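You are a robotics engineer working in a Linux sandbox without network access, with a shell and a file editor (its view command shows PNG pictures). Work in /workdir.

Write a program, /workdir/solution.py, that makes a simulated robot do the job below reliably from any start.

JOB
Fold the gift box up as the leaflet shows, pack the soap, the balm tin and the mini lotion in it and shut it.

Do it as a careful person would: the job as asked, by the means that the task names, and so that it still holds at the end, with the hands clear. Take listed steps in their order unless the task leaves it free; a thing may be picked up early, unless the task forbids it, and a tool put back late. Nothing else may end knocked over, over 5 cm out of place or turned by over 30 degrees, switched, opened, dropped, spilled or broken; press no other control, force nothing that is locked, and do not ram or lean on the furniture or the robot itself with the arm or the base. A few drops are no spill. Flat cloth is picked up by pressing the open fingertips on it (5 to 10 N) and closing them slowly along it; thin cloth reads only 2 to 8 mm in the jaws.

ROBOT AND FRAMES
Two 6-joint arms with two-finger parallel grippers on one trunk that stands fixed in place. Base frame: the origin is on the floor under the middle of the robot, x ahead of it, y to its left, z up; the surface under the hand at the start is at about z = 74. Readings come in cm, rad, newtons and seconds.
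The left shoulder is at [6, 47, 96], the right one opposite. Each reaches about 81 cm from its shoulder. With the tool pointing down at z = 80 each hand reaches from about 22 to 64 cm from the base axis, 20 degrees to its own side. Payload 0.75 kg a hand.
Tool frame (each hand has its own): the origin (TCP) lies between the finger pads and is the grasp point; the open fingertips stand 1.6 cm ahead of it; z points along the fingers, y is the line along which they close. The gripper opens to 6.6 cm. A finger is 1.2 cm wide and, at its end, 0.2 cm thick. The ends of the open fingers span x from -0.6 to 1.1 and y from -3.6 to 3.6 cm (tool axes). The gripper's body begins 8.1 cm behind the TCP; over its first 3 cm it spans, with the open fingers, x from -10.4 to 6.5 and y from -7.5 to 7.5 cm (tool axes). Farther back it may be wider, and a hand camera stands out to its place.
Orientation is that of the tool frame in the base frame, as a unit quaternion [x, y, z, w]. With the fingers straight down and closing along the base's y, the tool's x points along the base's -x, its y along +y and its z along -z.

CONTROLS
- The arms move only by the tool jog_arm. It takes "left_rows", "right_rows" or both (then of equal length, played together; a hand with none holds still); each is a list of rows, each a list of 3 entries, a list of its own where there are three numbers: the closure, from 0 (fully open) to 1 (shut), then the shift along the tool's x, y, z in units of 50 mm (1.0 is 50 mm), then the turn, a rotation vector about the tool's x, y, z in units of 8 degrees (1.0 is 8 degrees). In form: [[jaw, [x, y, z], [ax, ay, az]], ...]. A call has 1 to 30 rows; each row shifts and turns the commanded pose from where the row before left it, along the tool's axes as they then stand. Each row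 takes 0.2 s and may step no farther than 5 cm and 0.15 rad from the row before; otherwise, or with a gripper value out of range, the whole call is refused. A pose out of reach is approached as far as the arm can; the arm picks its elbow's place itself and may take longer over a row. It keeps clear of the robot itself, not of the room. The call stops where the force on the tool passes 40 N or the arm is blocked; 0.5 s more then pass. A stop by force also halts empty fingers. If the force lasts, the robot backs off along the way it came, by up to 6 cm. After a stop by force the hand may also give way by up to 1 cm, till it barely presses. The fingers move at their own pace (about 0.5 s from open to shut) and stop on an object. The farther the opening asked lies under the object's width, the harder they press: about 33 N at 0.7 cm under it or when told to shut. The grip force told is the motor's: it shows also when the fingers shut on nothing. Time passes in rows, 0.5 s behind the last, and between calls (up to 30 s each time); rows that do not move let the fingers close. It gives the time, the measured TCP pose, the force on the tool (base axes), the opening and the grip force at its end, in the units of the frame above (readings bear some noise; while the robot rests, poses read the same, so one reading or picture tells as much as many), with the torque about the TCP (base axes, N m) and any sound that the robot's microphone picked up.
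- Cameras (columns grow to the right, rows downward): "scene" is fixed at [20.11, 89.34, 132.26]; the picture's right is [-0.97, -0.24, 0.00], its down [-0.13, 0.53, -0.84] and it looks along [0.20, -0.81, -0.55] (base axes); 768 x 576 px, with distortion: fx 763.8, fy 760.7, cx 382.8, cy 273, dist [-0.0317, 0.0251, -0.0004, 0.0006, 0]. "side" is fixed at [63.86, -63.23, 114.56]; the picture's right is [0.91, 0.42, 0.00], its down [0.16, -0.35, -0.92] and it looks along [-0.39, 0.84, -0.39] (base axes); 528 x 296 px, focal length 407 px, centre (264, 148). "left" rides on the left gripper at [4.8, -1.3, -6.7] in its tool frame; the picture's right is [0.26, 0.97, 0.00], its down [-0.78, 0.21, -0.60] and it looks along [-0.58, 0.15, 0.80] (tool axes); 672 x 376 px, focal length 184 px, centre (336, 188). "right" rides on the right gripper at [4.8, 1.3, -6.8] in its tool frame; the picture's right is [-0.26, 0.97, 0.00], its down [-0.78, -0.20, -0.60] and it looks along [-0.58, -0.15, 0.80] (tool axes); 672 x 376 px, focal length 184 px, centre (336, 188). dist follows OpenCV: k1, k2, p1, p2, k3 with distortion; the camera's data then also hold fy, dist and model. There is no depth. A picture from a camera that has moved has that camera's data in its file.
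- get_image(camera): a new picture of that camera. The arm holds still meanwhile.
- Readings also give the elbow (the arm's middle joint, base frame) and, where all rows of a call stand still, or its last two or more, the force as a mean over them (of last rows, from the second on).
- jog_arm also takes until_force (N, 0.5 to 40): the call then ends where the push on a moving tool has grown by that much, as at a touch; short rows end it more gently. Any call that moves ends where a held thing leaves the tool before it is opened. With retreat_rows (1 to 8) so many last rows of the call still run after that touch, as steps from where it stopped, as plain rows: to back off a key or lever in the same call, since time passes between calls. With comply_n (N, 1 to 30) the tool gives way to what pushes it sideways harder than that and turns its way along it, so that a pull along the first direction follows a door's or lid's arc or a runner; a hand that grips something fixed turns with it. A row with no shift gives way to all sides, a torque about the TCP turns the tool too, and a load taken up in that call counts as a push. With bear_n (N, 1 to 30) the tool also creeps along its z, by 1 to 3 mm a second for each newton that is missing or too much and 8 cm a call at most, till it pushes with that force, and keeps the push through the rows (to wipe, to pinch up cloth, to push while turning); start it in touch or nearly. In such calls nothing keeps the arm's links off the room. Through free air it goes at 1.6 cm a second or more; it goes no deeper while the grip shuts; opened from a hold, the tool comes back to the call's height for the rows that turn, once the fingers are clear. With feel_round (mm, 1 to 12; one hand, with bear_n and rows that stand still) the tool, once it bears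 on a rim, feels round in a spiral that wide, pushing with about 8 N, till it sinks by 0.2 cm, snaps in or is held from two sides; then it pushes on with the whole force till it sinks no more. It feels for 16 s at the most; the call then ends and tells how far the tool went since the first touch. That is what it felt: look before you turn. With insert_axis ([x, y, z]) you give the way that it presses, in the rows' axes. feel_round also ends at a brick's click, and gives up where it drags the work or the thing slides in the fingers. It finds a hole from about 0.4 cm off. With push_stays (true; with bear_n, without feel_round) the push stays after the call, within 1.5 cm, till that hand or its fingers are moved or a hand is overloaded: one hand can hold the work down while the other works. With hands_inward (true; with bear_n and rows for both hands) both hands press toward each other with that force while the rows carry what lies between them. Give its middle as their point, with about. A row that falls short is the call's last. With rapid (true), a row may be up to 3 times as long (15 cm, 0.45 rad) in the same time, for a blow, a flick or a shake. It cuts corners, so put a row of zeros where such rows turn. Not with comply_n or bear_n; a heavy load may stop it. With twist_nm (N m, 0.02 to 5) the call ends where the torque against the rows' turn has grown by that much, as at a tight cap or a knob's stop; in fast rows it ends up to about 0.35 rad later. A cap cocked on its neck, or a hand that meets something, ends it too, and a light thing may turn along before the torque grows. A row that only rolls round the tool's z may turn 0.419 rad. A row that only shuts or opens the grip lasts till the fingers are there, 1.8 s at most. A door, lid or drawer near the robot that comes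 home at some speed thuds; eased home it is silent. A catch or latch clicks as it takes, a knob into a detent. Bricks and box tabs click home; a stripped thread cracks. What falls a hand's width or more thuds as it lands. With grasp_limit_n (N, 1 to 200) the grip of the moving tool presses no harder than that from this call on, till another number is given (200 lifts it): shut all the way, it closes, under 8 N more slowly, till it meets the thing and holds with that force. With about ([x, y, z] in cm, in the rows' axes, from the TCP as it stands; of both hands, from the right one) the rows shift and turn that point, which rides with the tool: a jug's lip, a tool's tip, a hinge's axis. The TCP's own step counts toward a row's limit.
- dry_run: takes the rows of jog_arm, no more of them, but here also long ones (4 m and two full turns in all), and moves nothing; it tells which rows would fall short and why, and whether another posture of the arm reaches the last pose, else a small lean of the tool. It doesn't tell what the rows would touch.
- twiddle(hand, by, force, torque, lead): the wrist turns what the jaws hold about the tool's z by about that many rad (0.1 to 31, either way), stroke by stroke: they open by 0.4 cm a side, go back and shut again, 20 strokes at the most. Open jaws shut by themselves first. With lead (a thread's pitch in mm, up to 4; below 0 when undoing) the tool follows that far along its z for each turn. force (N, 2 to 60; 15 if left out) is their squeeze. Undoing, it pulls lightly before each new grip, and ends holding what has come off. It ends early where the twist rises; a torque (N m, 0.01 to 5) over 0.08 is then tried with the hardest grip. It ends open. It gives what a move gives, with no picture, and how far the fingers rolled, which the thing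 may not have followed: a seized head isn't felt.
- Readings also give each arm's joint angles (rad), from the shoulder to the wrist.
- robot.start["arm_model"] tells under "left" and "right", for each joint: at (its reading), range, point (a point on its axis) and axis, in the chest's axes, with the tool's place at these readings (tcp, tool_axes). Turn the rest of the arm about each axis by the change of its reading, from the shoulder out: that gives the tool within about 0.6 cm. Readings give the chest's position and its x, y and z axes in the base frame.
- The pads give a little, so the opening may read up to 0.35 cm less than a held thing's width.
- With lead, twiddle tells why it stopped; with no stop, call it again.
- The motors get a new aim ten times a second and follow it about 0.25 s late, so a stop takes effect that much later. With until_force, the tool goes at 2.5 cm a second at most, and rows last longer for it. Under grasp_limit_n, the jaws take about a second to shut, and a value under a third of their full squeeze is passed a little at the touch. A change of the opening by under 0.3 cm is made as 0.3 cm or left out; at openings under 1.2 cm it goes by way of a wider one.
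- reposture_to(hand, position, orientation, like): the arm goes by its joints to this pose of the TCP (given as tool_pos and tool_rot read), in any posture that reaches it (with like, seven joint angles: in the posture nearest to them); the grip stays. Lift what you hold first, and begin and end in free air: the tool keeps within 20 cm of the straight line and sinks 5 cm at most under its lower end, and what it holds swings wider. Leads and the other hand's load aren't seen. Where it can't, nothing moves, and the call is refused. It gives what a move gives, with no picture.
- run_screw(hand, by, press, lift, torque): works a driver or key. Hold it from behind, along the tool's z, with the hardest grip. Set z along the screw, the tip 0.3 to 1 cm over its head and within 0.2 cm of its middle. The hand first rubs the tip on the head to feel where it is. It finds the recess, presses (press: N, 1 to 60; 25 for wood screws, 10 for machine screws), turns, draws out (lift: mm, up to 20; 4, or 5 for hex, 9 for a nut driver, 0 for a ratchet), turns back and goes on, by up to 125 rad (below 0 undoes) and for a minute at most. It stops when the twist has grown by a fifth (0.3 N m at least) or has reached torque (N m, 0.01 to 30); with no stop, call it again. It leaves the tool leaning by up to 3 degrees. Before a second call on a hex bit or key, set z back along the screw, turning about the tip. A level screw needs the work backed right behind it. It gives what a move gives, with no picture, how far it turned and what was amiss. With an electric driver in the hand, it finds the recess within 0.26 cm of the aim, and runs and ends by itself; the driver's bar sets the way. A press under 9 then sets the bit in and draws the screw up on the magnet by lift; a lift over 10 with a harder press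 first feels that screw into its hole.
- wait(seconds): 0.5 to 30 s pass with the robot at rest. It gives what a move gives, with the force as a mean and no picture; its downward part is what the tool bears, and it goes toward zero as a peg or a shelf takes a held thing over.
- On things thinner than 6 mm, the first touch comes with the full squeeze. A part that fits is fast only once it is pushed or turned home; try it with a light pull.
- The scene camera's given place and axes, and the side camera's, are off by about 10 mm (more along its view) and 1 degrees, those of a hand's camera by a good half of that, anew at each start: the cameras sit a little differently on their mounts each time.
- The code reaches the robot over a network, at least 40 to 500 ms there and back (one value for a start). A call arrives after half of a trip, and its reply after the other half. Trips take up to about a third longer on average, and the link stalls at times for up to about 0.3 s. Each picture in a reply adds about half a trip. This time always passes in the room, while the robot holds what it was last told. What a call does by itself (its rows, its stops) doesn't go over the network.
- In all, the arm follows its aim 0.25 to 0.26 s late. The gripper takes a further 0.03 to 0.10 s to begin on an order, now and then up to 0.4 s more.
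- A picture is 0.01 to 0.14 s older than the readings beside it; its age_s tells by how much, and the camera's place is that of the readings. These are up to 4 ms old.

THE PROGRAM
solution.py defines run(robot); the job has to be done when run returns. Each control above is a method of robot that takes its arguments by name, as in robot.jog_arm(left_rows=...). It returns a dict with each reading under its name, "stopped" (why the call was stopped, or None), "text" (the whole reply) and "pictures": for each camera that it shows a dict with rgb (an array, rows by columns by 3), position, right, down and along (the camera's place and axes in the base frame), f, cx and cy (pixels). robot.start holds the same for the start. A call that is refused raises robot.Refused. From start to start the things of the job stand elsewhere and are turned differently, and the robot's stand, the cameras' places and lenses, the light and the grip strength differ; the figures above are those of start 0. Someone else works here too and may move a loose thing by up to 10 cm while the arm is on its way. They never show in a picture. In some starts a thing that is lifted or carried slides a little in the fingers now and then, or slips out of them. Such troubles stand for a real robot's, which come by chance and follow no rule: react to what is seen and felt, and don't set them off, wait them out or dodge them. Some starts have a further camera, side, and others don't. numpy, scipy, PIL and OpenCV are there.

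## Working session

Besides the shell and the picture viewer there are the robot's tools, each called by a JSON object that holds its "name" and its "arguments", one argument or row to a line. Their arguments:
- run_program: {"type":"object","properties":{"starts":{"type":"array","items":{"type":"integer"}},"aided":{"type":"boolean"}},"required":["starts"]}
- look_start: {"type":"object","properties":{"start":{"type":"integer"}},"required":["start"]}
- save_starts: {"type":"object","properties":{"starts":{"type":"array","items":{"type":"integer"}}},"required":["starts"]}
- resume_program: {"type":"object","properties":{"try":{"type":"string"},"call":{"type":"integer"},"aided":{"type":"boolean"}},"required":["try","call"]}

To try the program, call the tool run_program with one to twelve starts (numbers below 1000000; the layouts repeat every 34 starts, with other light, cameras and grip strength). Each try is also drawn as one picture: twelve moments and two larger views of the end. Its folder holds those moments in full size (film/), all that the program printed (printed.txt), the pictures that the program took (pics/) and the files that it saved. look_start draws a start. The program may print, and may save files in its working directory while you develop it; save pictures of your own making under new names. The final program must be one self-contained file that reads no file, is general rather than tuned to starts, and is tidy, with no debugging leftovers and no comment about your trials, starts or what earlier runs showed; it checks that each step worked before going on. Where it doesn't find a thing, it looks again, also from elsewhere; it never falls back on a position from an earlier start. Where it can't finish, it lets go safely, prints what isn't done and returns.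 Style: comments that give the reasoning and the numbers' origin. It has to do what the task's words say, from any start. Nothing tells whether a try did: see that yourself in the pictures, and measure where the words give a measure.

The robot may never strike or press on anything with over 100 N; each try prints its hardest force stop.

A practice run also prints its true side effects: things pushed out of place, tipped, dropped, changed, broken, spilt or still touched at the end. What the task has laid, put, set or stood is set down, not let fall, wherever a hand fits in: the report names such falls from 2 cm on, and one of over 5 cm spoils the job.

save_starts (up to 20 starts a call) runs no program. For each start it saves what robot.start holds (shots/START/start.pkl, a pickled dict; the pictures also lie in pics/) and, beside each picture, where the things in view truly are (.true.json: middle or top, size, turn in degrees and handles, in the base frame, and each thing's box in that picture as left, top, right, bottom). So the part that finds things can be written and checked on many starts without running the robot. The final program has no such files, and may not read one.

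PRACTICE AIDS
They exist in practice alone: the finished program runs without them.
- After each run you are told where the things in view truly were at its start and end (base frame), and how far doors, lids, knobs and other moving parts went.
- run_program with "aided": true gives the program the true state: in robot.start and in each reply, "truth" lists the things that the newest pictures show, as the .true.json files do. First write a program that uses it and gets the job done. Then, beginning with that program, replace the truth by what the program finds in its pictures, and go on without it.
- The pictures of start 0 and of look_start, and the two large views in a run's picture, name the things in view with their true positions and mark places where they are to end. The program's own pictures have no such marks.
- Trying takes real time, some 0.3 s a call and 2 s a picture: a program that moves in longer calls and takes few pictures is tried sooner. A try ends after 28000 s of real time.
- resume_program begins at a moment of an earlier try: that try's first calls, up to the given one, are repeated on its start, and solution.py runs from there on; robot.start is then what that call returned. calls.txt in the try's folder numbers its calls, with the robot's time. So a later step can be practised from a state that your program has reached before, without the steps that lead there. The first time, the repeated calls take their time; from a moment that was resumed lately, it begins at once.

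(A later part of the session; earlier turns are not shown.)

```bash
cd /workdir; cat src/3_moving.py
```

```text
# ------------------------------------------------------------------------------------------------ moving

class Arm:
    """Turns true poses and wished-for forces into rows for jog_arm.

    The joints are springs with friction. Each is commanded beyond its goal: by its sag, by its friction in the
    direction it last moved, by what it missed at its last rest in free air, and by the twist that makes the force.
    """
    FRICTION = V(0.0028, 0.013, 0.007, 0.0045, 0.003, 0.0055)       # rad, from the lag of the joint readings
    STIFFNESS = V(88, 250, 220, 50, 80, 15)                         # N m per rad, from their lag under load
    SHOULDER_END = 1.21                                             # rad, just short of the second joint's range

    def __init__(self, hand, reply, world):
        self.hand, self.world = hand, world
        self.tip, self.missed = TIP, np.zeros(6)
        self.read(reply)
        self.opening = min(self.width, OPEN)
        self.restart(self.q + self.sag(self.q))

    def read(self, reply):
        self.q, self.width = joints(self.hand, reply), reply[self.hand + '_gripper_width']
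        self.posture = reply[self.hand + '_joint angles']

    def restart(self, command, play=0):
        """Drop what is queued and go on from where the arm is, with this as the robot's present command."""
        self.rows, self.play, self.force = [], play + np.zeros(6), np.zeros(3)
        self.meant, self.command, self.sent = self.q, command, command

    def sag(self, q):
        """Gravity's share of the lag; at the shoulder it grows as the upper arm leans out."""
        return self.missed + V(0, -0.0062 - 0.028 * math.sin(q[1] + ELBOW_SKEW), -0.0065, 0, -0.003, 0)

    def errors(self):
        i = World.AT[self.hand]
        return self.world.x[i:i + 6], self.world.x[i + 6:i + 9]

    def pose(self, q):
        """The TCP's true place and orientation at these joint readings."""
        offsets, shift = self.errors()
        p, R, _ = forward(self.hand, q + offsets)
        return p + shift, R

    def solve(self, point, R, tip=TIP):
        offsets, shift = self.errors()
        q = inverse(self.hand, point - R @ tip - shift, R)
        if q is None:
            raise Bumped(f'the {self.hand} hand falls short')
        return q - offsets

    def reaches(self, point, R):
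        """With room to spare to the ends of the joints' ranges, and with the wrist not straight."""
        try:
            q = self.solve(point, R)
        except Bumped:
            return False
        return q[1] < 1.18 and q[2] < 2.85 and 0.3 < q[4] < 2.05 and abs(q[[3, 5]]).max() < 2.8

    def aim(self, q):
        """Queue the rows to the joints q, each with the command that it leaves."""
        self.play = np.clip(self.play + (q - self.meant) / 0.002, -1, 1)
        _, R, J = forward(self.hand, q)
        free = q + self.sag(q) + self.FRICTION * self.play
        twist = J.T @ np.r_[self.force, np.cross(R @ self.tip, self.force)] / 100 / self.STIFFNESS
        if twist[1] > 0:        # far out, the arm presses only as hard as the shoulder's range allows
            twist *= np.clip((self.SHOULDER_END - free[1]) / twist[1], 0, 1)
        for n in itertools.count(1):
            commands = np.linspace(self.command, free + twist, n + 1)
            poses = [forward(self.hand, command) for command in commands]
            steps = V(*[((p1 - p0) @ R0, Rotation.from_matrix(R0.T @ R1).as_rotvec())
                        for (p0, R0, _), (p1, R1, _) in zip(poses, poses[1:])])
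            if (np.linalg.norm(steps, axis=2) < (4.9, 0.148)).all():        # a row's limits are 5 cm and 0.15 rad
                break
        self.meant, self.command = q, commands[-1]
        self.rows += [([self.closure(), (shift / 5).tolist(), (np.degrees(w) / 8).tolist()], command)
                      for (shift, w), command in zip(steps, commands[1:])]

    def closure(self):
        return float(np.clip(1 - self.opening / OPEN, 0, 1))

    def take(self, n):
        """The next n rows off the queue, filled up with rows that stand still."""
        rows = []
        for row, self.sent in self.rows[:n]:
            rows.append(row)
        del self.rows[:n]
        return rows + (n - len(rows)) * [[self.closure(), [0, 0, 0], [0, 0, 0]]]

    def line(self, point, R, tip, force, opening=None, n=None, step=2.5):
        """Straight to the point, with the orientation, the force and the opening blended along the way."""
        p, R0 = self.pose(self.meant)
        start, force0, opening0, self.tip = p + R0 @ tip, self.force, self.opening, tip
        w = Rotation.from_matrix(R0.T @ R).as_rotvec()
        n = n or max(1, math.ceil(max(norm(point - start) / step, norm(w) / 0.13, norm(force - force0) / 5)))
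        for u in np.arange(1, n + 1) / n:
            self.force = force0 + (force - force0) * u
            self.opening = opening0 if opening is None else opening0 + (opening - opening0) * u
            self.aim(self.solve(start + (point - start) * u, R0 @ turn(w * u), tip))

    def travel(self, point, R, tip=TIP, opening=None, pace=1):
        """By the joints, so that the wrist never winds up, but not sinking under the straight line."""
        q0, q1 = self.meant, self.solve(point, R, tip)
        p, R0 = self.pose(q0)
        start, self.tip, self.force = p + R0 @ tip, tip, np.zeros(3)
        self.opening = self.opening if opening is None else opening
        n = int(max(norm(point - start) / 4, abs(q1 - q0).max() / 0.14) / pace) + 1
        for u in np.arange(1, n + 1) / n:
            q = q0 + (q1 - q0) * u
            p, R = self.pose(q)
            sunk = (start + (point - start) * u - p - R @ tip)[2]
            q[1] -= max(sunk, 0) / norm((p - SHOULDER[self.hand])[:2])
            self.aim(q)

    def settle(self):
        """At rest in free air, what is left of the error is taken off all later commands."""
        if norm(self.pose(self.q)[0] - self.pose(self.meant)[0]) > 2.2:     # more than sag and friction explain
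            raise Bumped(f'the {self.hand} hand is held up')
        self.missed += (self.meant - self.q) * np.where(abs(self.play) > 0.9, 1, 0.5)


class Hands:
    """Both arms and the cameras. Points, orientations and forces are in the box frame (origin, axes B)."""

    def __init__(self, robot):
        self.robot, self.world = robot, World(robot.start)
        self.left, self.right = self.arms = [Arm(hand, robot.start, self.world) for hand in SHOULDER]
        self.origin, self.B = self.world.box()
        self.pinching = None        # the arm that has the box by a wall
        self.doubts = {}            # the creases being worked, each with the angles that it may stand at
        self.clicks = 0             # of tabs going home, as heard so far
        self.last_known = {}        # per thing, where it was last seen or held

    def base(self, point):
        return self.origin + self.B @ point

    def local(self, point):
        return (point - self.origin) @ self.B

    def at(self, arm, tip=None, measured=False):
        """Where a point of the tool is meant to be once the queued rows have run, or where it is now."""
        p, R = arm.pose(arm.q if measured else arm.meant)
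        return self.local(p + R @ (arm.tip if tip is None else tip))

    def attitude(self, arm):
        return self.B.T @ arm.pose(arm.meant)[1]

    def to(self, arm, point=None, R=None, tip=None, force=(0, 0, 0), **how):
        """Queue a straight move; what is left out stays as it is, but for the force."""
        tip = arm.tip if tip is None else tip
        arm.line(self.base(self.at(arm, tip) if point is None else point),
                 self.B @ (self.attitude(arm) if R is None else R), tip, self.B @ force, **how)

    def go(self, settle=False, **options):
        """Play the queued rows of both arms together."""
        moving = [arm for arm in self.arms if arm.rows]
        while any(arm.rows for arm in moving):
            n = min(30, max(len(arm.rows) for arm in moving))
            reply = self.robot.jog_arm(**{arm.hand + '_rows': arm.take(n) for arm in moving}, **options)
            self.clicks += reply['text'].count('click')
            for arm in self.arms:
                arm.read(reply)
                if reply['stopped']:        # the robot then takes the measured poses of both arms as its commands
                    arm.restart(arm.q)
            if reply['stopped'] or 'out of reach' in reply['text']:
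                raise Bumped(reply['stopped'] or 'out of reach')
        for arm in moving * settle:
            arm.settle()

    def up(self, arm, z=9):
        """Queue a lift to the height z, drawing in if need be. A push is eased off first, or it drags the card."""
        if arm.force.any():
            self.to(arm, tip=TIP)
            self.to(arm, self.at(arm) + EZ * 0.4, n=2)
        point, R = self.at(arm, TIP), self.B @ self.attitude(arm)
        if point[2] < z:
            point[2] = z
            wrist = self.base(point) - R @ (TIP + HAND * EZ) - SHOULDER[arm.hand]
            spare = math.sqrt(59**2 - wrist[2]**2) - norm(wrist[:2])        # the arm is 60.6 long up to the wrist
            self.to(arm, point + min(spare, 0) * unit(wrist * (1, 1, 0)) @ self.B, tip=TIP)

    def over(self, arm, point, R, tip=TIP, opening=None, z=9):
        """Go to a point from above, by way of the height z; the last 1.5 cm with the error just measured."""
        self.up(arm, z)
        x, y, _ = self.at(arm, TIP)
        if arm is self.left and x * point[0] < -9 and min(y, point[1]) < 4:
            arm.travel(self.base((0, 6, z)), self.B @ R, tip, opening)      # round the right hand
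        arm.travel(self.base((*point[:2], max(z, point[2] + 1.5))), self.B @ R, tip, opening)
        for above in (1.5, 0):
            self.to(arm, point + EZ * above)
            self.go(settle=True)

    def hold(self, arm, x, y, R, force):
        """Press the card on the table with the shut fingers, unless they do so already."""
        if not arm.force.any() or norm(self.at(arm)[:2] - (x, y)) > 1.5:
            self.over(arm, (x, y, 1.1), R, lowest_tip(R), 0)
            self.to(arm, (x, y, CARD), force=-EZ * force)
            self.go()

    def release(self, arm, opening=2.6, z=9, back=5):
        """Queue: open the fingers a little and draw them out along their own length."""
        self.to(arm, opening=max(opening, arm.opening), n=3)
        self.to(arm, self.at(arm) - back * self.attitude(arm)[:, 2])
        self.up(arm, z)
        if arm is self.pinching:
            self.pinching = None
            self.world.moved(1, 3)
            self.origin, self.B = self.world.box()

    def park(self, arm, z=12):
        """Up and aside, out of the other hand's way and the scene camera's view of the box."""
        self.up(arm, z)
        arm.travel(V(32, 40 if arm is self.left else -22, 98), DOWN)
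        self.go(settle=True)

    def rebase(self, arm):
        """Rows only add to the robot's command, which is unknown at first and after a stop: give it a whole pose."""
        arm.missed = np.zeros(6)
        command = arm.q + arm.sag(arm.q) + arm.FRICTION * arm.play
        p, R, _ = forward(arm.hand, command)
        with contextlib.suppress(self.robot.Refused):       # then the readings are all there is to go by
            arm.read(self.robot.reposture_to(hand=arm.hand, position=p.tolist(), like=list(arm.posture),
                                             orientation=Rotation.from_matrix(R).as_quat().tolist()))
        arm.restart(command, arm.play)

    def let_go(self):
        """After a mishap the hands open and leave: the higher one first, while the other keeps the card down."""
        for arm in self.arms:
            arm.restart(arm.sent)
        for arm in sorted(self.arms, key=lambda arm: -self.at(arm, TIP)[2]):
            z = 20 if arm is self.left else 12
            for _ in range(3):
                try:
                    self.to(arm, opening=min(arm.width + 1.5, OPEN), n=3)
                    self.go(grasp_limit_n=200)
                    self.release(arm, z=z, back=5 * (self.at(arm)[2] < z))
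                    self.go()
                    self.rebase(arm)
                    break
                except Bumped:
                    arm.restart(arm.sent)

    # ---------------------------------------------------------------------------------------------- looking

    def picture(self, name):
        return self.world.view(name, self.robot.get_image(camera=name))

    def overlook(self, x=0):
        """The left hand high over the box, from where it sees all of it."""
        self.up(self.left, 22)
        self.left.travel(self.origin + rz(self.world.yaw) @ V(x, 12, 25), rz(self.world.yaw) @ lean(0, 22), TIP, OPEN)
        self.go(settle=True)

    def look(self, cm=0.5, degrees=2):
        """Fit the model to new pictures, given how far the box may have moved.

        If nothing fits, the box may have been moved by someone: the hands clear the view and it is searched for.
        """
        world, holding = self.world, self.pinching or any(arm.force.any() for arm in self.arms)
        for aside in (None, 0, -8, 6):
            if aside is not None:
                self.let_go()
                self.park(self.right)
                self.overlook(aside)
            cams = [self.picture('scene'), self.picture('left')]
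            world.moved(cm, degrees, held=self.pinching is not None)
            wide = aside is not None and any(world.find_box(cam, 15, 45) for cam in cams) or cm > 1
            if world.explain(cams, self.doubts, wide):
                self.origin, self.B = world.box()
                if holding and aside is not None:
                    raise Bumped('the hands had to let go')
                return
        raise Stuck('the box is not to be seen')

    # Fingertip places, leans and headings that spread over the postures used later, clear of all that is on the table.
    SURVEY = {
        'left': [(40, 20, 90, 0, 0, 180), (44, 16, 82, 10, 25, 270), (32, 14, 84, -7, 36, 270),
                 (34, 20, 81, 0, 30, 180), (38, 30, 84, 0, 20, 90), (48, 18, 84, -15, -10, 20),
                 (42, 32, 82, 15, -10, 90), (48, 24, 82, -20, 0, 180)],
        'right': [(36, 0, 90, 0, -15, 180), (40, 8, 82, -25, -30, 200), (38, 10, 82, -15, -42, 270),
                  (42, 6, 86, -5, -40, 270), (30, 4, 81, 12, -25, 270), (36, 6, 84, -15, -25, 100),
                  (40, 4, 84, -30, -10, 180), (32, 8, 82, 0, -35, 180)]}

    def calibrate(self, arm):
        """Look at the flat blank from each survey pose, and tell whether most of the pictures fitted."""
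        good = 0
        for x, y, z, lean_x, lean_y, heading in self.SURVEY[arm.hand]:
            arm.travel(V(x, y, z), lean(lean_x, lean_y, rz(heading) @ EX), TIP, OPEN)
            self.go(settle=True)
            good += self.world.fit(self.picture(arm.hand), World.WIDE[0 if good < 3 else 3:])
        self.park(arm)
        return good >= 6

    def survey(self):
        """Find the blank and learn the errors of arms and cameras; anew if it hasn't lain still meanwhile."""
        world = self.world
        for arm in (self.right, self.left):
            self.rebase(arm)
            self.park(arm)
        for first in ('scene', 'scene', 'left', 'scene'):
            world.forget()
            cam = self.picture(first)
            if not (world.find_box(cam, 35, 180) and world.fit(cam, World.WIDE[1:])):
                continue
            self.origin, self.B = world.box()
            if all(self.calibrate(arm) for arm in self.arms) and world.fit(self.picture('scene')):
                world.calibrating = False
                self.origin, self.B = world.box()
                return
        raise Stuck('the blank is not to be seen')
```

```bash
cd /workdir; sed -n 1,290p src/4_folding.py
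```

```text
# ------------------------------------------------------------------------------------------------ folding

class Folder(Hands):
    """The leaflet's steps. Places on the table are (x, y, heading) at which both arms reach the step's work."""

    def repeat(self, what, tries, done, act):
        """Act, which ends with a look, until done() holds. After a mishap the hands let go and look anew."""
        for _ in range(tries):
            if done():
                return
            try:
                act()
            except Bumped:
                self.let_go()
                self.park(self.right)
                self.overlook()
                self.look(2, 8)
        if not done():
            raise Stuck(what)

    def fold(self, crease, enough, tries, act):
        """Work a crease till it is seen to rest at enough degrees."""
        self.repeat(f'the {crease.replace("_", " ")} does not stay folded', tries,
                    lambda: self.world.angle(crease) >= enough, act)
        self.doubts = {}

    @staticmethod
    def check_pinch(arm):
        if not 0.1 < arm.width < 1.3:       # one layer of card reads 0.2, the doubled front wall 0.85
            raise Bumped(f'the {arm.hand} hand does not have the card')

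    def pinch(self, arm, point, R):
        """Take the box by one of its walls."""
        self.over(arm, point, R, TIP, 3.6)
        self.to(arm, opening=0, n=5)
        self.go()
        self.check_pinch(arm)
        self.pinching = arm

    def slide(self, x, y, yaw, tilt=0):
        """Move the pinched box, its back raised by tilt about the front wall's foot."""
        arm, foot = self.pinching, V(0, -HALF_Y - CARD / 2, 0)
        point, R = self.at(arm), self.attitude(arm)
        self.world.put(V(x, y, TABLE) + rz(yaw) @ (foot - rot(EX, tilt) @ foot), yaw, tilt)
        self.origin, self.B = self.world.box()
        self.to(arm, point, R, step=1.5)
        self.go()

    def stand_box(self, x, y, yaw):
        """Have the box stand free at about this place. Unless a hand has it, the left one takes the near wall."""
        def act():
            if not self.pinching:
                self.park(self.right)
                self.pinch(self.left, V(-8.85, -1, 3.1), lean(0, 10))
            self.slide(x, y, yaw)
            self.release(self.pinching)
            self.go()
            self.look_at_lid()

        self.repeat('the box does not stay in place', 4, lambda: not self.pinching
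                    and norm(self.origin[:2] - (x, y)) < 2.5 and abs(self.world.yaw - yaw) < 8, act)

    def bend(self, crease, pose, top, rest, seconds, opening, z):
        """Pinch a small panel with the left hand, turn it about its crease, hold it there and ease it back.

        pose gives the fingertips' place and orientation for an angle of the crease.
        """
        arm, start = self.left, self.world.angle(crease)
        self.doubts = {crease: between(-18, 102)}
        point, R = pose(start)
        self.over(arm, point - 4 * R[:, 2], R, TIP, opening, z)
        self.to(arm, point)
        self.go(settle=True)
        self.to(arm, opening=0, n=4)
        self.go()
        self.check_pinch(arm)
        for angle in np.linspace(start, top, 24):
            self.to(arm, *pose(angle), n=1)
        self.go()
        self.robot.wait(seconds=seconds)
        self.check_pinch(arm)
        self.world.folded(crease, rest, 4)
        self.doubts = {crease: between(rest - 28, rest + 12)}
        for angle in np.linspace(top, rest, 10)[1:]:
            self.to(arm, *pose(angle), n=1)
        self.release(arm, 2.3, z)
        self.go()

    # ---- the blank goes to where both hands reach it

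    def reaching(self, arm, point):
        """Fingers down, leaning toward the shoulder as far as the distance asks for."""
        way = (SHOULDER[arm.hand] - self.base(point)) * (1, 1, 0)
        angle, way = np.interp(norm(way), (50, 58, 65, 70, 75), (0, 15, 28, 40, 50)), unit(way) @ self.B
        return frame(-EZ * cosd(angle) - way * sind(angle), way)

    def drag(self, x, y, yaw):
        """Two fingers press on the flat card, far apart, and take it along against the table's friction of 0.3."""
        # On the front strip, as near to the right shoulder as keeps the hand off the robot's own platform.
        along = next((X for X in (-6, -3, 0, 3) if self.base((X, -14.5, 0))[0] > 30), 6)
        # The card turns about the left finger, so that one presses less: its load brakes the turn.
        spots = {self.left: (V(0, 12, CARD), 8), self.right: (V(along, -14.5, CARD), 14)}
        for arm, (spot, _) in spots.items():
            R = self.reaching(arm, spot)
            self.over(arm, spot + 0.8 * EZ, R, lowest_tip(R), 0)
        for arm, (spot, force) in spots.items():
            self.to(arm, spot, force=-force * EZ)
        self.go()
        start, goal = V(*self.origin[:2], self.world.yaw), V(x, y, yaw)
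        for x, y, yaw in np.linspace(start, goal, int(norm((goal - start) * (1, 1, 0.2))) + 3)[1:]:
            self.world.put((x, y, TABLE), yaw)
            self.origin, self.B = self.world.box()
            for arm, (spot, force) in spots.items():
                way = spot - self.at(arm)
                pull = 0.2 * way / max(norm(way), 0.3)
                self.to(arm, spot, self.reaching(arm, spot), force=force * (pull - EZ), n=1)
        self.go()
        for arm in self.arms:
            self.up(arm, 10)
        self.go()
        self.look(2, 8)

    def place(self, goal, cm, degrees):
        self.repeat('the blank does not slide into reach', 12,
                    lambda: norm(self.origin[:2] - goal[:2]) < cm and abs(self.world.yaw - goal[2]) < degrees,
                    lambda: self.drag(*goal))

    def place_blank(self):
        # Not farther to the right than need be, where the board is.
        self.home = V(41.3, np.clip(self.origin[1] + 0.5, 19.5, 21.5), 2)
        self.place(self.home, 1, 3)

    # ---- the side walls

    # The left hand's lean, and where along the crease it lifts and pushes. The outer finger is the lower one.
    # It lifts nearly in line with the holding hand, or the card would turn about that.
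    SIDE_WORK = {'far': (lean(12, 25), -4.5, 1), 'near': (lean(-9, 36), -4.5, 2)}

    def arc(self, hinge, out, angle, radius, inward=0, onward=0, **how):
        """The left fingertip to a point round a side wall's crease, pushing toward the crease and round it."""
        along, normal = out * cosd(angle) + EZ * sind(angle), EZ * cosd(angle) - out * sind(angle)
        self.to(self.left, hinge + along * radius + EZ * (1 - cosd(angle)) * CARD / 2,
                force=onward * normal - inward * along, **how)

    def butt(self, R, hinge, out):
        """Set the outer finger on the table beside the wall's edge, then close the jaws till it presses on the edge.

        The jaws move it more finely than the arm could, which sticks on the table.
        """
        arm, point = self.left, hinge + out * (SIDE + 0.45)
        self.over(arm, point + 0.7 * EZ, R, lowest_tip(R, out, OPEN), OPEN, 2.5 if norm(self.at(arm) - point) < 8 else 9)
        self.to(arm, point - 0.15 * EZ, force=-2 * EZ)
        self.go()
        for squeeze in (1.2, 0.8, 0.8):
            arm.meant = arm.q       # along the fingers the arm is stiff: it must not be asked to go on
            gap = (self.at(arm) - hinge) @ out - SIDE
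            if gap < -0.03 and squeeze < 1:
                break
            self.to(arm, self.at(arm) - 0.05 * EZ, R, force=-5 * out - 3 * EZ,
                    opening=max(1.5, arm.width - 2 * max(gap, 0) - squeeze), n=4)
            self.go()
            arm.tip = lowest_tip(R, out, arm.width)
        arm.meant = arm.q

    def pry(self, end, height):
        """No fingertip gets under flat card, so lift the wall's edge by friction till the crease keeps a gap.

        The pad's friction on card is about 0.35, so the 15 N on the edge carry the 3 N that the crease resists
        with; the holding hand pushes back with half of it. Tells whether the edge stayed on the finger.
        """
        (R, y, _), out, holder = self.SIDE_WORK[end], EX * SIDES[end], self.right
        self.butt(R, out * HALF_X + EY * y, out)
        hinge, weight = self.at(self.left) - out * SIDE, holder.force[2] * EZ
        self.to(holder, force=weight + 8 * out, n=3)
        self.arc(hinge, out, 0, SIDE, 10.5, -3, n=1)
        rise, missing, held = 0, height, True
        for _ in range(3):
            if held and missing > 0.15:
                full = rise + missing
                while rise < full:      # slowly at first, while the joints' friction turns round
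                    rise = min(rise + 0.1 + 0.4 * min(rise, 0.8), full)
                    self.arc(hinge, out, math.degrees(rise / SIDE), SIDE, min(15, 10.5 + 4.5 * rise),
                             min(1.2 + 0.4 * rise, 10 * rise - 2), n=1)
                self.go()
                now = self.at(self.left, measured=True)
                held, missing = norm(now - hinge) > SIDE - 0.8, height - now[2]
        rest = max(3, 0.55 * math.degrees(rise / SIDE) - 4)
        self.to(holder, force=weight, n=3)
        self.arc(hinge, out, rest, SIDE, 4.4, n=4)
        self.arc(hinge, out, rest, SIDE + 0.9, tip=lowest_tip(R, out, OPEN), opening=OPEN, n=3)
        self.go()
        return held

    def swing(self, end, *stages):
        """Swing a side wall up on the finger through these (angle, radius), with the force that its crease asks.

        From the arm's lag, the crease resists with 5 N cm, and 0.16 more for each degree.
        """
        out = EX * SIDES[end]
        for angle, radius in stages:
            self.arc(out * HALF_X + EY * self.SIDE_WORK[end][2], out, angle, radius,
                     3 * (angle < 35), (5 + 0.16 * angle) / np.interp(angle, (68, 92), (4.5, 3.8)))

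    def scoop(self, end):
        """Slide the fingertip into the gap and lift the wall."""
        (R, _, y), out = self.SIDE_WORK[end], EX * SIDES[end]
        self.butt(R, out * HALF_X + EY * y, out)
        self.swing(end, (3, 4.1), (10, 4.1), (20, 4), (30, 3.9), (40, 3.7), (55, 3.6), (68, 3.6))
        self.go()

    def overbend(self, end):
        """Press the wall over as far as its ears allow, 142 degrees, and let it come back slowly."""
        out = EX * SIDES[end]
        hinge = out * HALF_X + EY * self.SIDE_WORK[end][2]
        self.swing(end, *((angle, 3.9) for angle in range(80, 141, 12)))
        self.arc(hinge, out, 142, 3.9, 0, 10.5)     # 12 N would bend the ears backward
        self.go()
        self.robot.wait(seconds=25)
        for angle in (135, 122, 110, *range(103, 65, -6)):
            self.arc(hinge, out, angle, 4, 0, max(0, angle - 85) / 10, n=1)
        self.arc(hinge, out, 62, 6.4)
        self.up(self.left)
        self.go()
        for ear in ('_front_ear', '_back_ear'):
            self.world.folded(end + ear, -4, 5)

    def raise_side(self, end):
        crease, out, (R, _, y) = end + '_side', EX * SIDES[end], self.SIDE_WORK[end]
        height = 1.7        # cm at the edge, or 22 degrees, of which 6 stay

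        def act():
            nonlocal height
            self.place(self.home + (-0.3, 0, 2), 1.5, 6)
            self.hold(self.right, -1, -6, lean(-20, -42), 24)
            self.doubts = {crease: between(0, 100)}
            angle = min(self.world.angle(crease), 80) - 12
            if angle > 3:
                self.over(self.left, out * (HALF_X + 6.4 * cosd(angle)) + EY * y + EZ * 6.4 * sind(angle),
                          R, lowest_tip(R, out, OPEN), OPEN)
                self.arc(out * HALF_X + EY * y, out, angle, 3.9)
                self.swing(end, *((a, 3.8) for a in np.arange(angle + 12, 75, 12)))
            else:
                held = self.pry(end, height)
                self.look()
                if not held or height < 1.3:        # a slip undoes the set: go up in smaller stages
                    height = height + 0.8 if held else max(1.1, height - 0.35)
                    return
                self.scoop(end)
                self.look()
                if self.world.angle(crease) < 45:
                    return
            self.overbend(end)
            self.look()

        self.fold(crease, 76, 12, act)

    def raise_sides(self):
        self.raise_side('far')
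        self.up(self.left)
        self.left.travel(self.base((-11.5, 9, 9)), self.B @ self.SIDE_WORK['near'][0], TIP, OPEN)
        self.raise_side('near')

    # ---- the ears

    def fold_ear(self, end, which):
        s, e, crease = SIDES[end], 1 if which == 'back' else -1, f'{end}_{which}_ear'
        up, inward = V(s * cosd(86), 0, sind(86)), V(-s * sind(86), 0, cosd(86))    # the side walls rest at about 85

        def pose(angle):
            along = e * EY * cosd(angle) + inward * sind(angle)
            return (V(s * HALF_X, e * EAR_Y, CARD / 2) + 2.7 * up + 4.5 * along,
                    frame(along * sind(11) - up * cosd(11), s * along))

        def act():
            self.place(self.home + (-0.8, 0, 3), 2, 7)
            self.hold(self.right, 0, -15.4, lean(0, -34, EY), 18)
            self.bend(crease, pose, 150, 88, 4, 4, 9)
            self.world.folded(end + '_side', self.world.angle(end + '_side'), 4)
            self.look()

        self.fold(crease, 75, 4, act)

    def fold_ears(self):
        for end, which in (('far', 'back'), ('near', 'back'), ('near', 'front'), ('far', 'front')):
            self.fold_ear(end, which)

    # ---- the front wall

    ROLLING = (38.5, 12.5, 13)
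    FRONT_CREASES = ('front_wall', 'wall_top', 'inner_wall')
```

```bash
cd /workdir; sed -n 291,540p src/4_folding.py
```

```text
    SPRUNG, LOCKED = (52, 50, 60), (90, 80, 100)    # their angles if the rolled wall is let go too early, and at home

    def crease_front(self):
        """The right hand holds the front strip flat while the left tips the box over it by the near wall."""
        hinge, point, R = V(0, -HALF_Y, CARD / 2), V(-8.9, 0, 1.9), rot(EY, -4) @ lean(0, 36)

        def swing(start, end, n, **options):
            for angle in np.linspace(start, end, n + 1)[1:]:
                self.to(self.left, hinge + rot(EX, angle) @ (point - hinge), rot(EX, angle) @ R, n=1)
            self.go(**options)

        def act():
            self.park(self.right)
            self.pinch(self.left, point, R)
            self.slide(*self.home)
            self.hold(self.right, 5.5, -15.3, lean(-16, -31, EY), 15)
            self.doubts = {'front_wall': between(0, 60)}
            swing(0, 74, 11)
            self.robot.wait(seconds=6)
            swing(74, 36, 6)        # where the crease carries nothing, so that the holder can leave
            self.up(self.right, 3)
            self.to(self.right, (5.5, -18, 11))
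            self.go()
            # If the wall has slid in the fingers, the box lands early: a light grip lets it slide back.
            self.to(self.left, n=2)
            swing(36, 0, 9, grasp_limit_n=5)
            self.world.folded('front_wall', 30, 5)
            self.right.travel(V(36, -8, 88), self.B @ self.attitude(self.right))
            self.to(self.left, n=2)
            self.go(grasp_limit_n=200)
            self.slide(*self.ROLLING)
            self.release(self.left, 3.3, back=0)
            self.go()
            self.look(1, 3)

        self.fold('front_wall', 22, 5, act)

    @staticmethod
    def roll(wall, strip, moment=22):
        """The right hand's inner finger on the inner wall: the front wall raised, and the strip turned in, so far.

        The finger stays 3.3 cm out on the inner wall; a shorter lever jams on the ears. Meanwhile the jaws open,
        so that the outer finger comes down outside the front wall. By the arm's lag, these creases resist with
        22 N cm when they are first bent, and with half of that a second time.
        """
        def along(angle):
            return rot(EX, -angle) @ -EY

        inward = along(180 + strip)
        point = (FRONT * EZ + TOP * along(90 + np.clip(strip - 10, 0, 90)) + 3.3 * along(90 + strip)
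                 - inward * CARD / 2)
        opening = np.interp(strip, (0, 60, 100, 160), (0, point[1] + 1.8, point[1] + 1, point[1] + 0.8))
        angle = min(45, np.interp(strip, (0, 40, 100, 160), (45, 28, 10, -3)) + 90 - wall)
        R = rot(EX, angle) @ rot(EY, -np.interp(angle, (10, 45), (27, 10))) @ DOWN      # clear of the left hand
        force = moment / (3.3 + TOP * (strip < 100) + FRONT * (wall < 91))
        Q = rot(EX, 90 - wall)
        return dict(point=V(-2.5, -HALF_Y, CARD / 2) + Q @ point, R=R, opening=opening,
                    tip=TIP + EY * np.sign(R[1, 1]) * opening / 2, force=force * Q @ inward)

    @staticmethod
    def prop(wall, gap=0):
        """The right hand's outer finger under the front wall, with the jaws wide astride a strip that has a set."""
        R, Q = rot(EX, 45) @ rot(EY, -10) @ DOWN, rot(EX, 90 - wall)
        return dict(point=V(-2.5, -HALF_Y, CARD / 2) + Q @ V(0, -CARD / 2 - gap, 3.6), R=R, opening=OPEN,
                    tip=TIP - EY * np.sign(R[1, 1]) * OPEN / 2, force=4 * (gap == 0) * Q @ EY)

    def roll_strip(self):
        """Raise the front wall, then turn the strip in over the ears; turned in earlier, it would land before them."""
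        wall = self.world.angle('front_wall') - 7
        strip = max(0, self.world.angle('wall_top') + self.world.angle('inner_wall'))
        self.expect_front(self.SPRUNG, 5)
        self.hold(self.left, -0.5, 4.3, lean(3, 38), 20)
        start = self.roll(wall, strip) if strip < 30 else self.prop(wall, 0.5)
        way_in = V(0, 2.3, -0.3) if strip < 30 else 4 * start['R'][:, 2]
        self.over(self.right, start['point'] - way_in, start['R'], start['tip'], start['opening'], 11)
        if strip >= 30:
            self.to(self.right, **start)
        for angle in np.linspace(wall, 90, 5):
            self.to(self.right, **self.roll(angle, strip) if strip < 30 else self.prop(angle), n=3)
        for angle in np.arange(160, strip + 5, -20)[::-1]:
            self.to(self.right, **self.roll(91, angle, 22 if strip < 100 else 11), n=3)
        self.go()

    def seat_tabs(self):
        """The right hand pinches the doubled wall, and the left one presses its top till both tabs click.

        The top slopes up to its inner edge, where alone a push has a lever: the left fingertips lie across it.
        """
        left, right = self.arms
        point, R = V(-2.5, -6.56, 2.4), rot(EY, -36) @ DOWN
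        self.to(left, force=0.6 * self.B.T @ left.force, n=2)       # the box has to yield to the jaws
        for lower in (0, 0.8, 1.1):     # where the jaws don't get shut, a lower grip has the longer lever
            if lower:
                self.to(right, opening=2.2, n=2)
                self.to(right, point - (lower + 0.5) * EZ, n=3)
            # The tabs drag on the floor, so the finger rises as the jaws shut: its friction lifts them.
            self.to(right, point + (0.2 - lower) * EZ, tip=TIP, force=2 * EZ, opening=0, n=5)
            self.to(right, point - lower * EZ, R, n=5)
            self.go()
            if right.width < 1:
                break
        self.to(right, n=2)
        self.go(grasp_limit_n=12)       # enough against the crease, and the inner wall can still slide
        edge = V(6.3, self.at(right, measured=True)[1] + 0.5, 5.1)
        self.over(left, edge + EZ, lean(21, 11), TIP, 0)
        for force in (14, 22, 30):
            if self.clicks < 2 and self.at(left, measured=True)[2] > FRONT - 1:     # not if it has slid off
                self.to(left, edge, force=-force * EZ)
                self.go()
        self.up(left, 7)
        self.to(left, (9, 0, 10))
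        self.go()
        self.release(right, 2.6 if self.clicks else OPEN)       # a wall that springs open would cling to the fingers
        self.go(grasp_limit_n=200)

    def expect_front(self, angles, spread):
        for crease, angle in zip(self.FRONT_CREASES, angles):
            self.world.folded(crease, angle, spread)

    def roll_front(self):
        def act():
            self.stand_box(*self.ROLLING)
            self.clicks = 0
            self.doubts = {self.FRONT_CREASES: (self.SPRUNG, self.LOCKED),
                           'inner_wall': between(0, 112), 'front_wall': between(30, 96)}
            if self.world.angle('front_wall') < 85:
                self.roll_strip()
            else:
                self.pinch(self.right, V(-2.5, -6.56, 2.4), rot(EY, -36) @ DOWN)
            self.seat_tabs()
            if self.clicks:
                self.doubts = {'front_wall': between(30, 96)}
                self.expect_front(self.LOCKED, 0.1)
                for end in SIDES:       # the wall draws the ears down, and with them the side walls upright
                    self.world.folded(end + '_side', 89, 0.1)
                    self.world.folded(end + '_front_ear', 90, 0.1)
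            self.overlook()
            self.look(1, 3)

        self.repeat('the front wall does not lock', 4, lambda: self.clicks and self.world.angle('front_wall') > 84, act)
        self.expect_front(self.LOCKED, 0.1)
        self.doubts = {}

    # ---- the back wall, the wings and the flap

    def present(self, x, y, yaw, tilt=0):
        """The right hand takes the front wall, leaning away from the lid's work, and sets the box ready."""
        if self.pinching is not self.right:
            point, R = V(-4, -6.56, 2.7), rot(EY, -36) @ DOWN
            if not all(self.right.reaches(self.base(point + z * EZ), self.B @ R) for z in (0, 6)):
                self.stand_box(40, 12, yaw)
            self.pinch(self.right, point, R)
        elif norm(self.origin[:2] - (x, y)) < 1 and abs(self.B[2, 1] - sind(tilt)) < 0.06:
            return
        self.slide(x, y, yaw, tilt)
        self.look_at_lid()

    def look_at_lid(self):
        self.overlook()
        for crease, spread in (('back_wall', 6), ('lid', 4), ('flap', 8)):
            self.world.folded(crease, self.world.angle(crease), spread)
        self.look(1, 3)

    def raise_back(self):
        """The box is tipped so that the left finger gets under the flap, and that pushes lid and back wall up."""
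        left, right = self.arms
        foot, hinge = V(0, -HALF_Y - CARD / 2, 0), V(0, HALF_Y, CARD / 2)

        def act():
            self.present(42, 13, 5)
            self.doubts = {'back_wall': between(0, 72)}
            point, R = self.at(right), self.attitude(right)

            def move(tilt, angle, n, push=0):
                Q = rot(EX, tilt)
                self.to(right, foot + Q @ (point - foot), Q @ R, n=n)
                self.to(left, foot + Q @ (hinge + rot(EX, angle) @ V(0, 19, -CARD / 2) - foot),
                        force=rot(EX, tilt + angle) @ EZ * push, n=n)

            left.travel(self.base((0, 31, 22)), self.B @ lean(0, 45, EY), TIP, 0)
            self.to(left, (0, 31, 14))
            self.go(settle=True)
            self.to(left, (0, 32, 8))
            self.to(right, foot + rot(EX, 20) @ (point - foot), rot(EX, 20) @ R)
            self.go()
            self.to(left, (0, 25, 8))
            self.go()
            for tilt, angle in ((20, 5), (20, 15), (20, 25), (15, 40), (8, 57), (0, 75), (0, 87), (0, 99)):
                move(tilt, angle, 3, 1)
            self.go()
            self.robot.wait(seconds=8)
            for angle in range(90, 39, -10):
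                move(0, angle, 2)
            self.to(left, (0, 26, 16))
            self.look_at_lid()

        self.fold('back_wall', 28, 3, act)

    def lid(self, more=0):
        """The middle of the lid's crease, the way to its free edge, and its normal, if the back wall gives by more."""
        back = self.world.angle('back_wall') + more
        Q = rot(EX, back + self.world.angle('lid'))
        return V(0, HALF_Y, CARD / 2) + rot(EX, back) @ EY * BACK, Q @ EY, Q @ EZ

    def fold_wing(self, end):
        s, crease = SIDES[end], end + '_wing'

        def pose(angle):
            hinge, along, normal = self.lid()
            out = s * EX * cosd(angle) + normal * sind(angle)
            return hinge + 9.2 * along + s * EX * WING_X + 2.6 * out, frame(-along * cosd(33) - out * sind(33), -out)

        def act():
            self.present(43, 13, 14, 16)    # tipped, since the hand has to come along the lid from above
            self.bend(crease, pose, 150, 88, 20, 5.3, 21)
            self.look_at_lid()

        self.fold(crease, 82, 4, act)

    def fold_flap(self):
        def pose(angle):        # near the end the lid is pulled back, so that the hand doesn't come out level
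            back = min(0, 38 - self.world.angle('back_wall'))
            hinge, along, normal = self.lid(np.interp(angle, (60, 110), (0, back)))
            out = along * cosd(angle) + normal * sind(angle)
            return hinge + LID * along + 2 * EX + 1.6 * out, frame(EX * sind(5) - out * cosd(5), -EX)

        def act():
            self.present(41, 14, 5)
            self.bend('flap', pose, 110, 66, 2, 5.3, 21)
            self.look_at_lid()

        self.fold('flap', 45, 4, act)

    def fold_lid_tabs(self):
        self.fold_wing('far')
        self.fold_wing('near')
        self.fold_flap()
```

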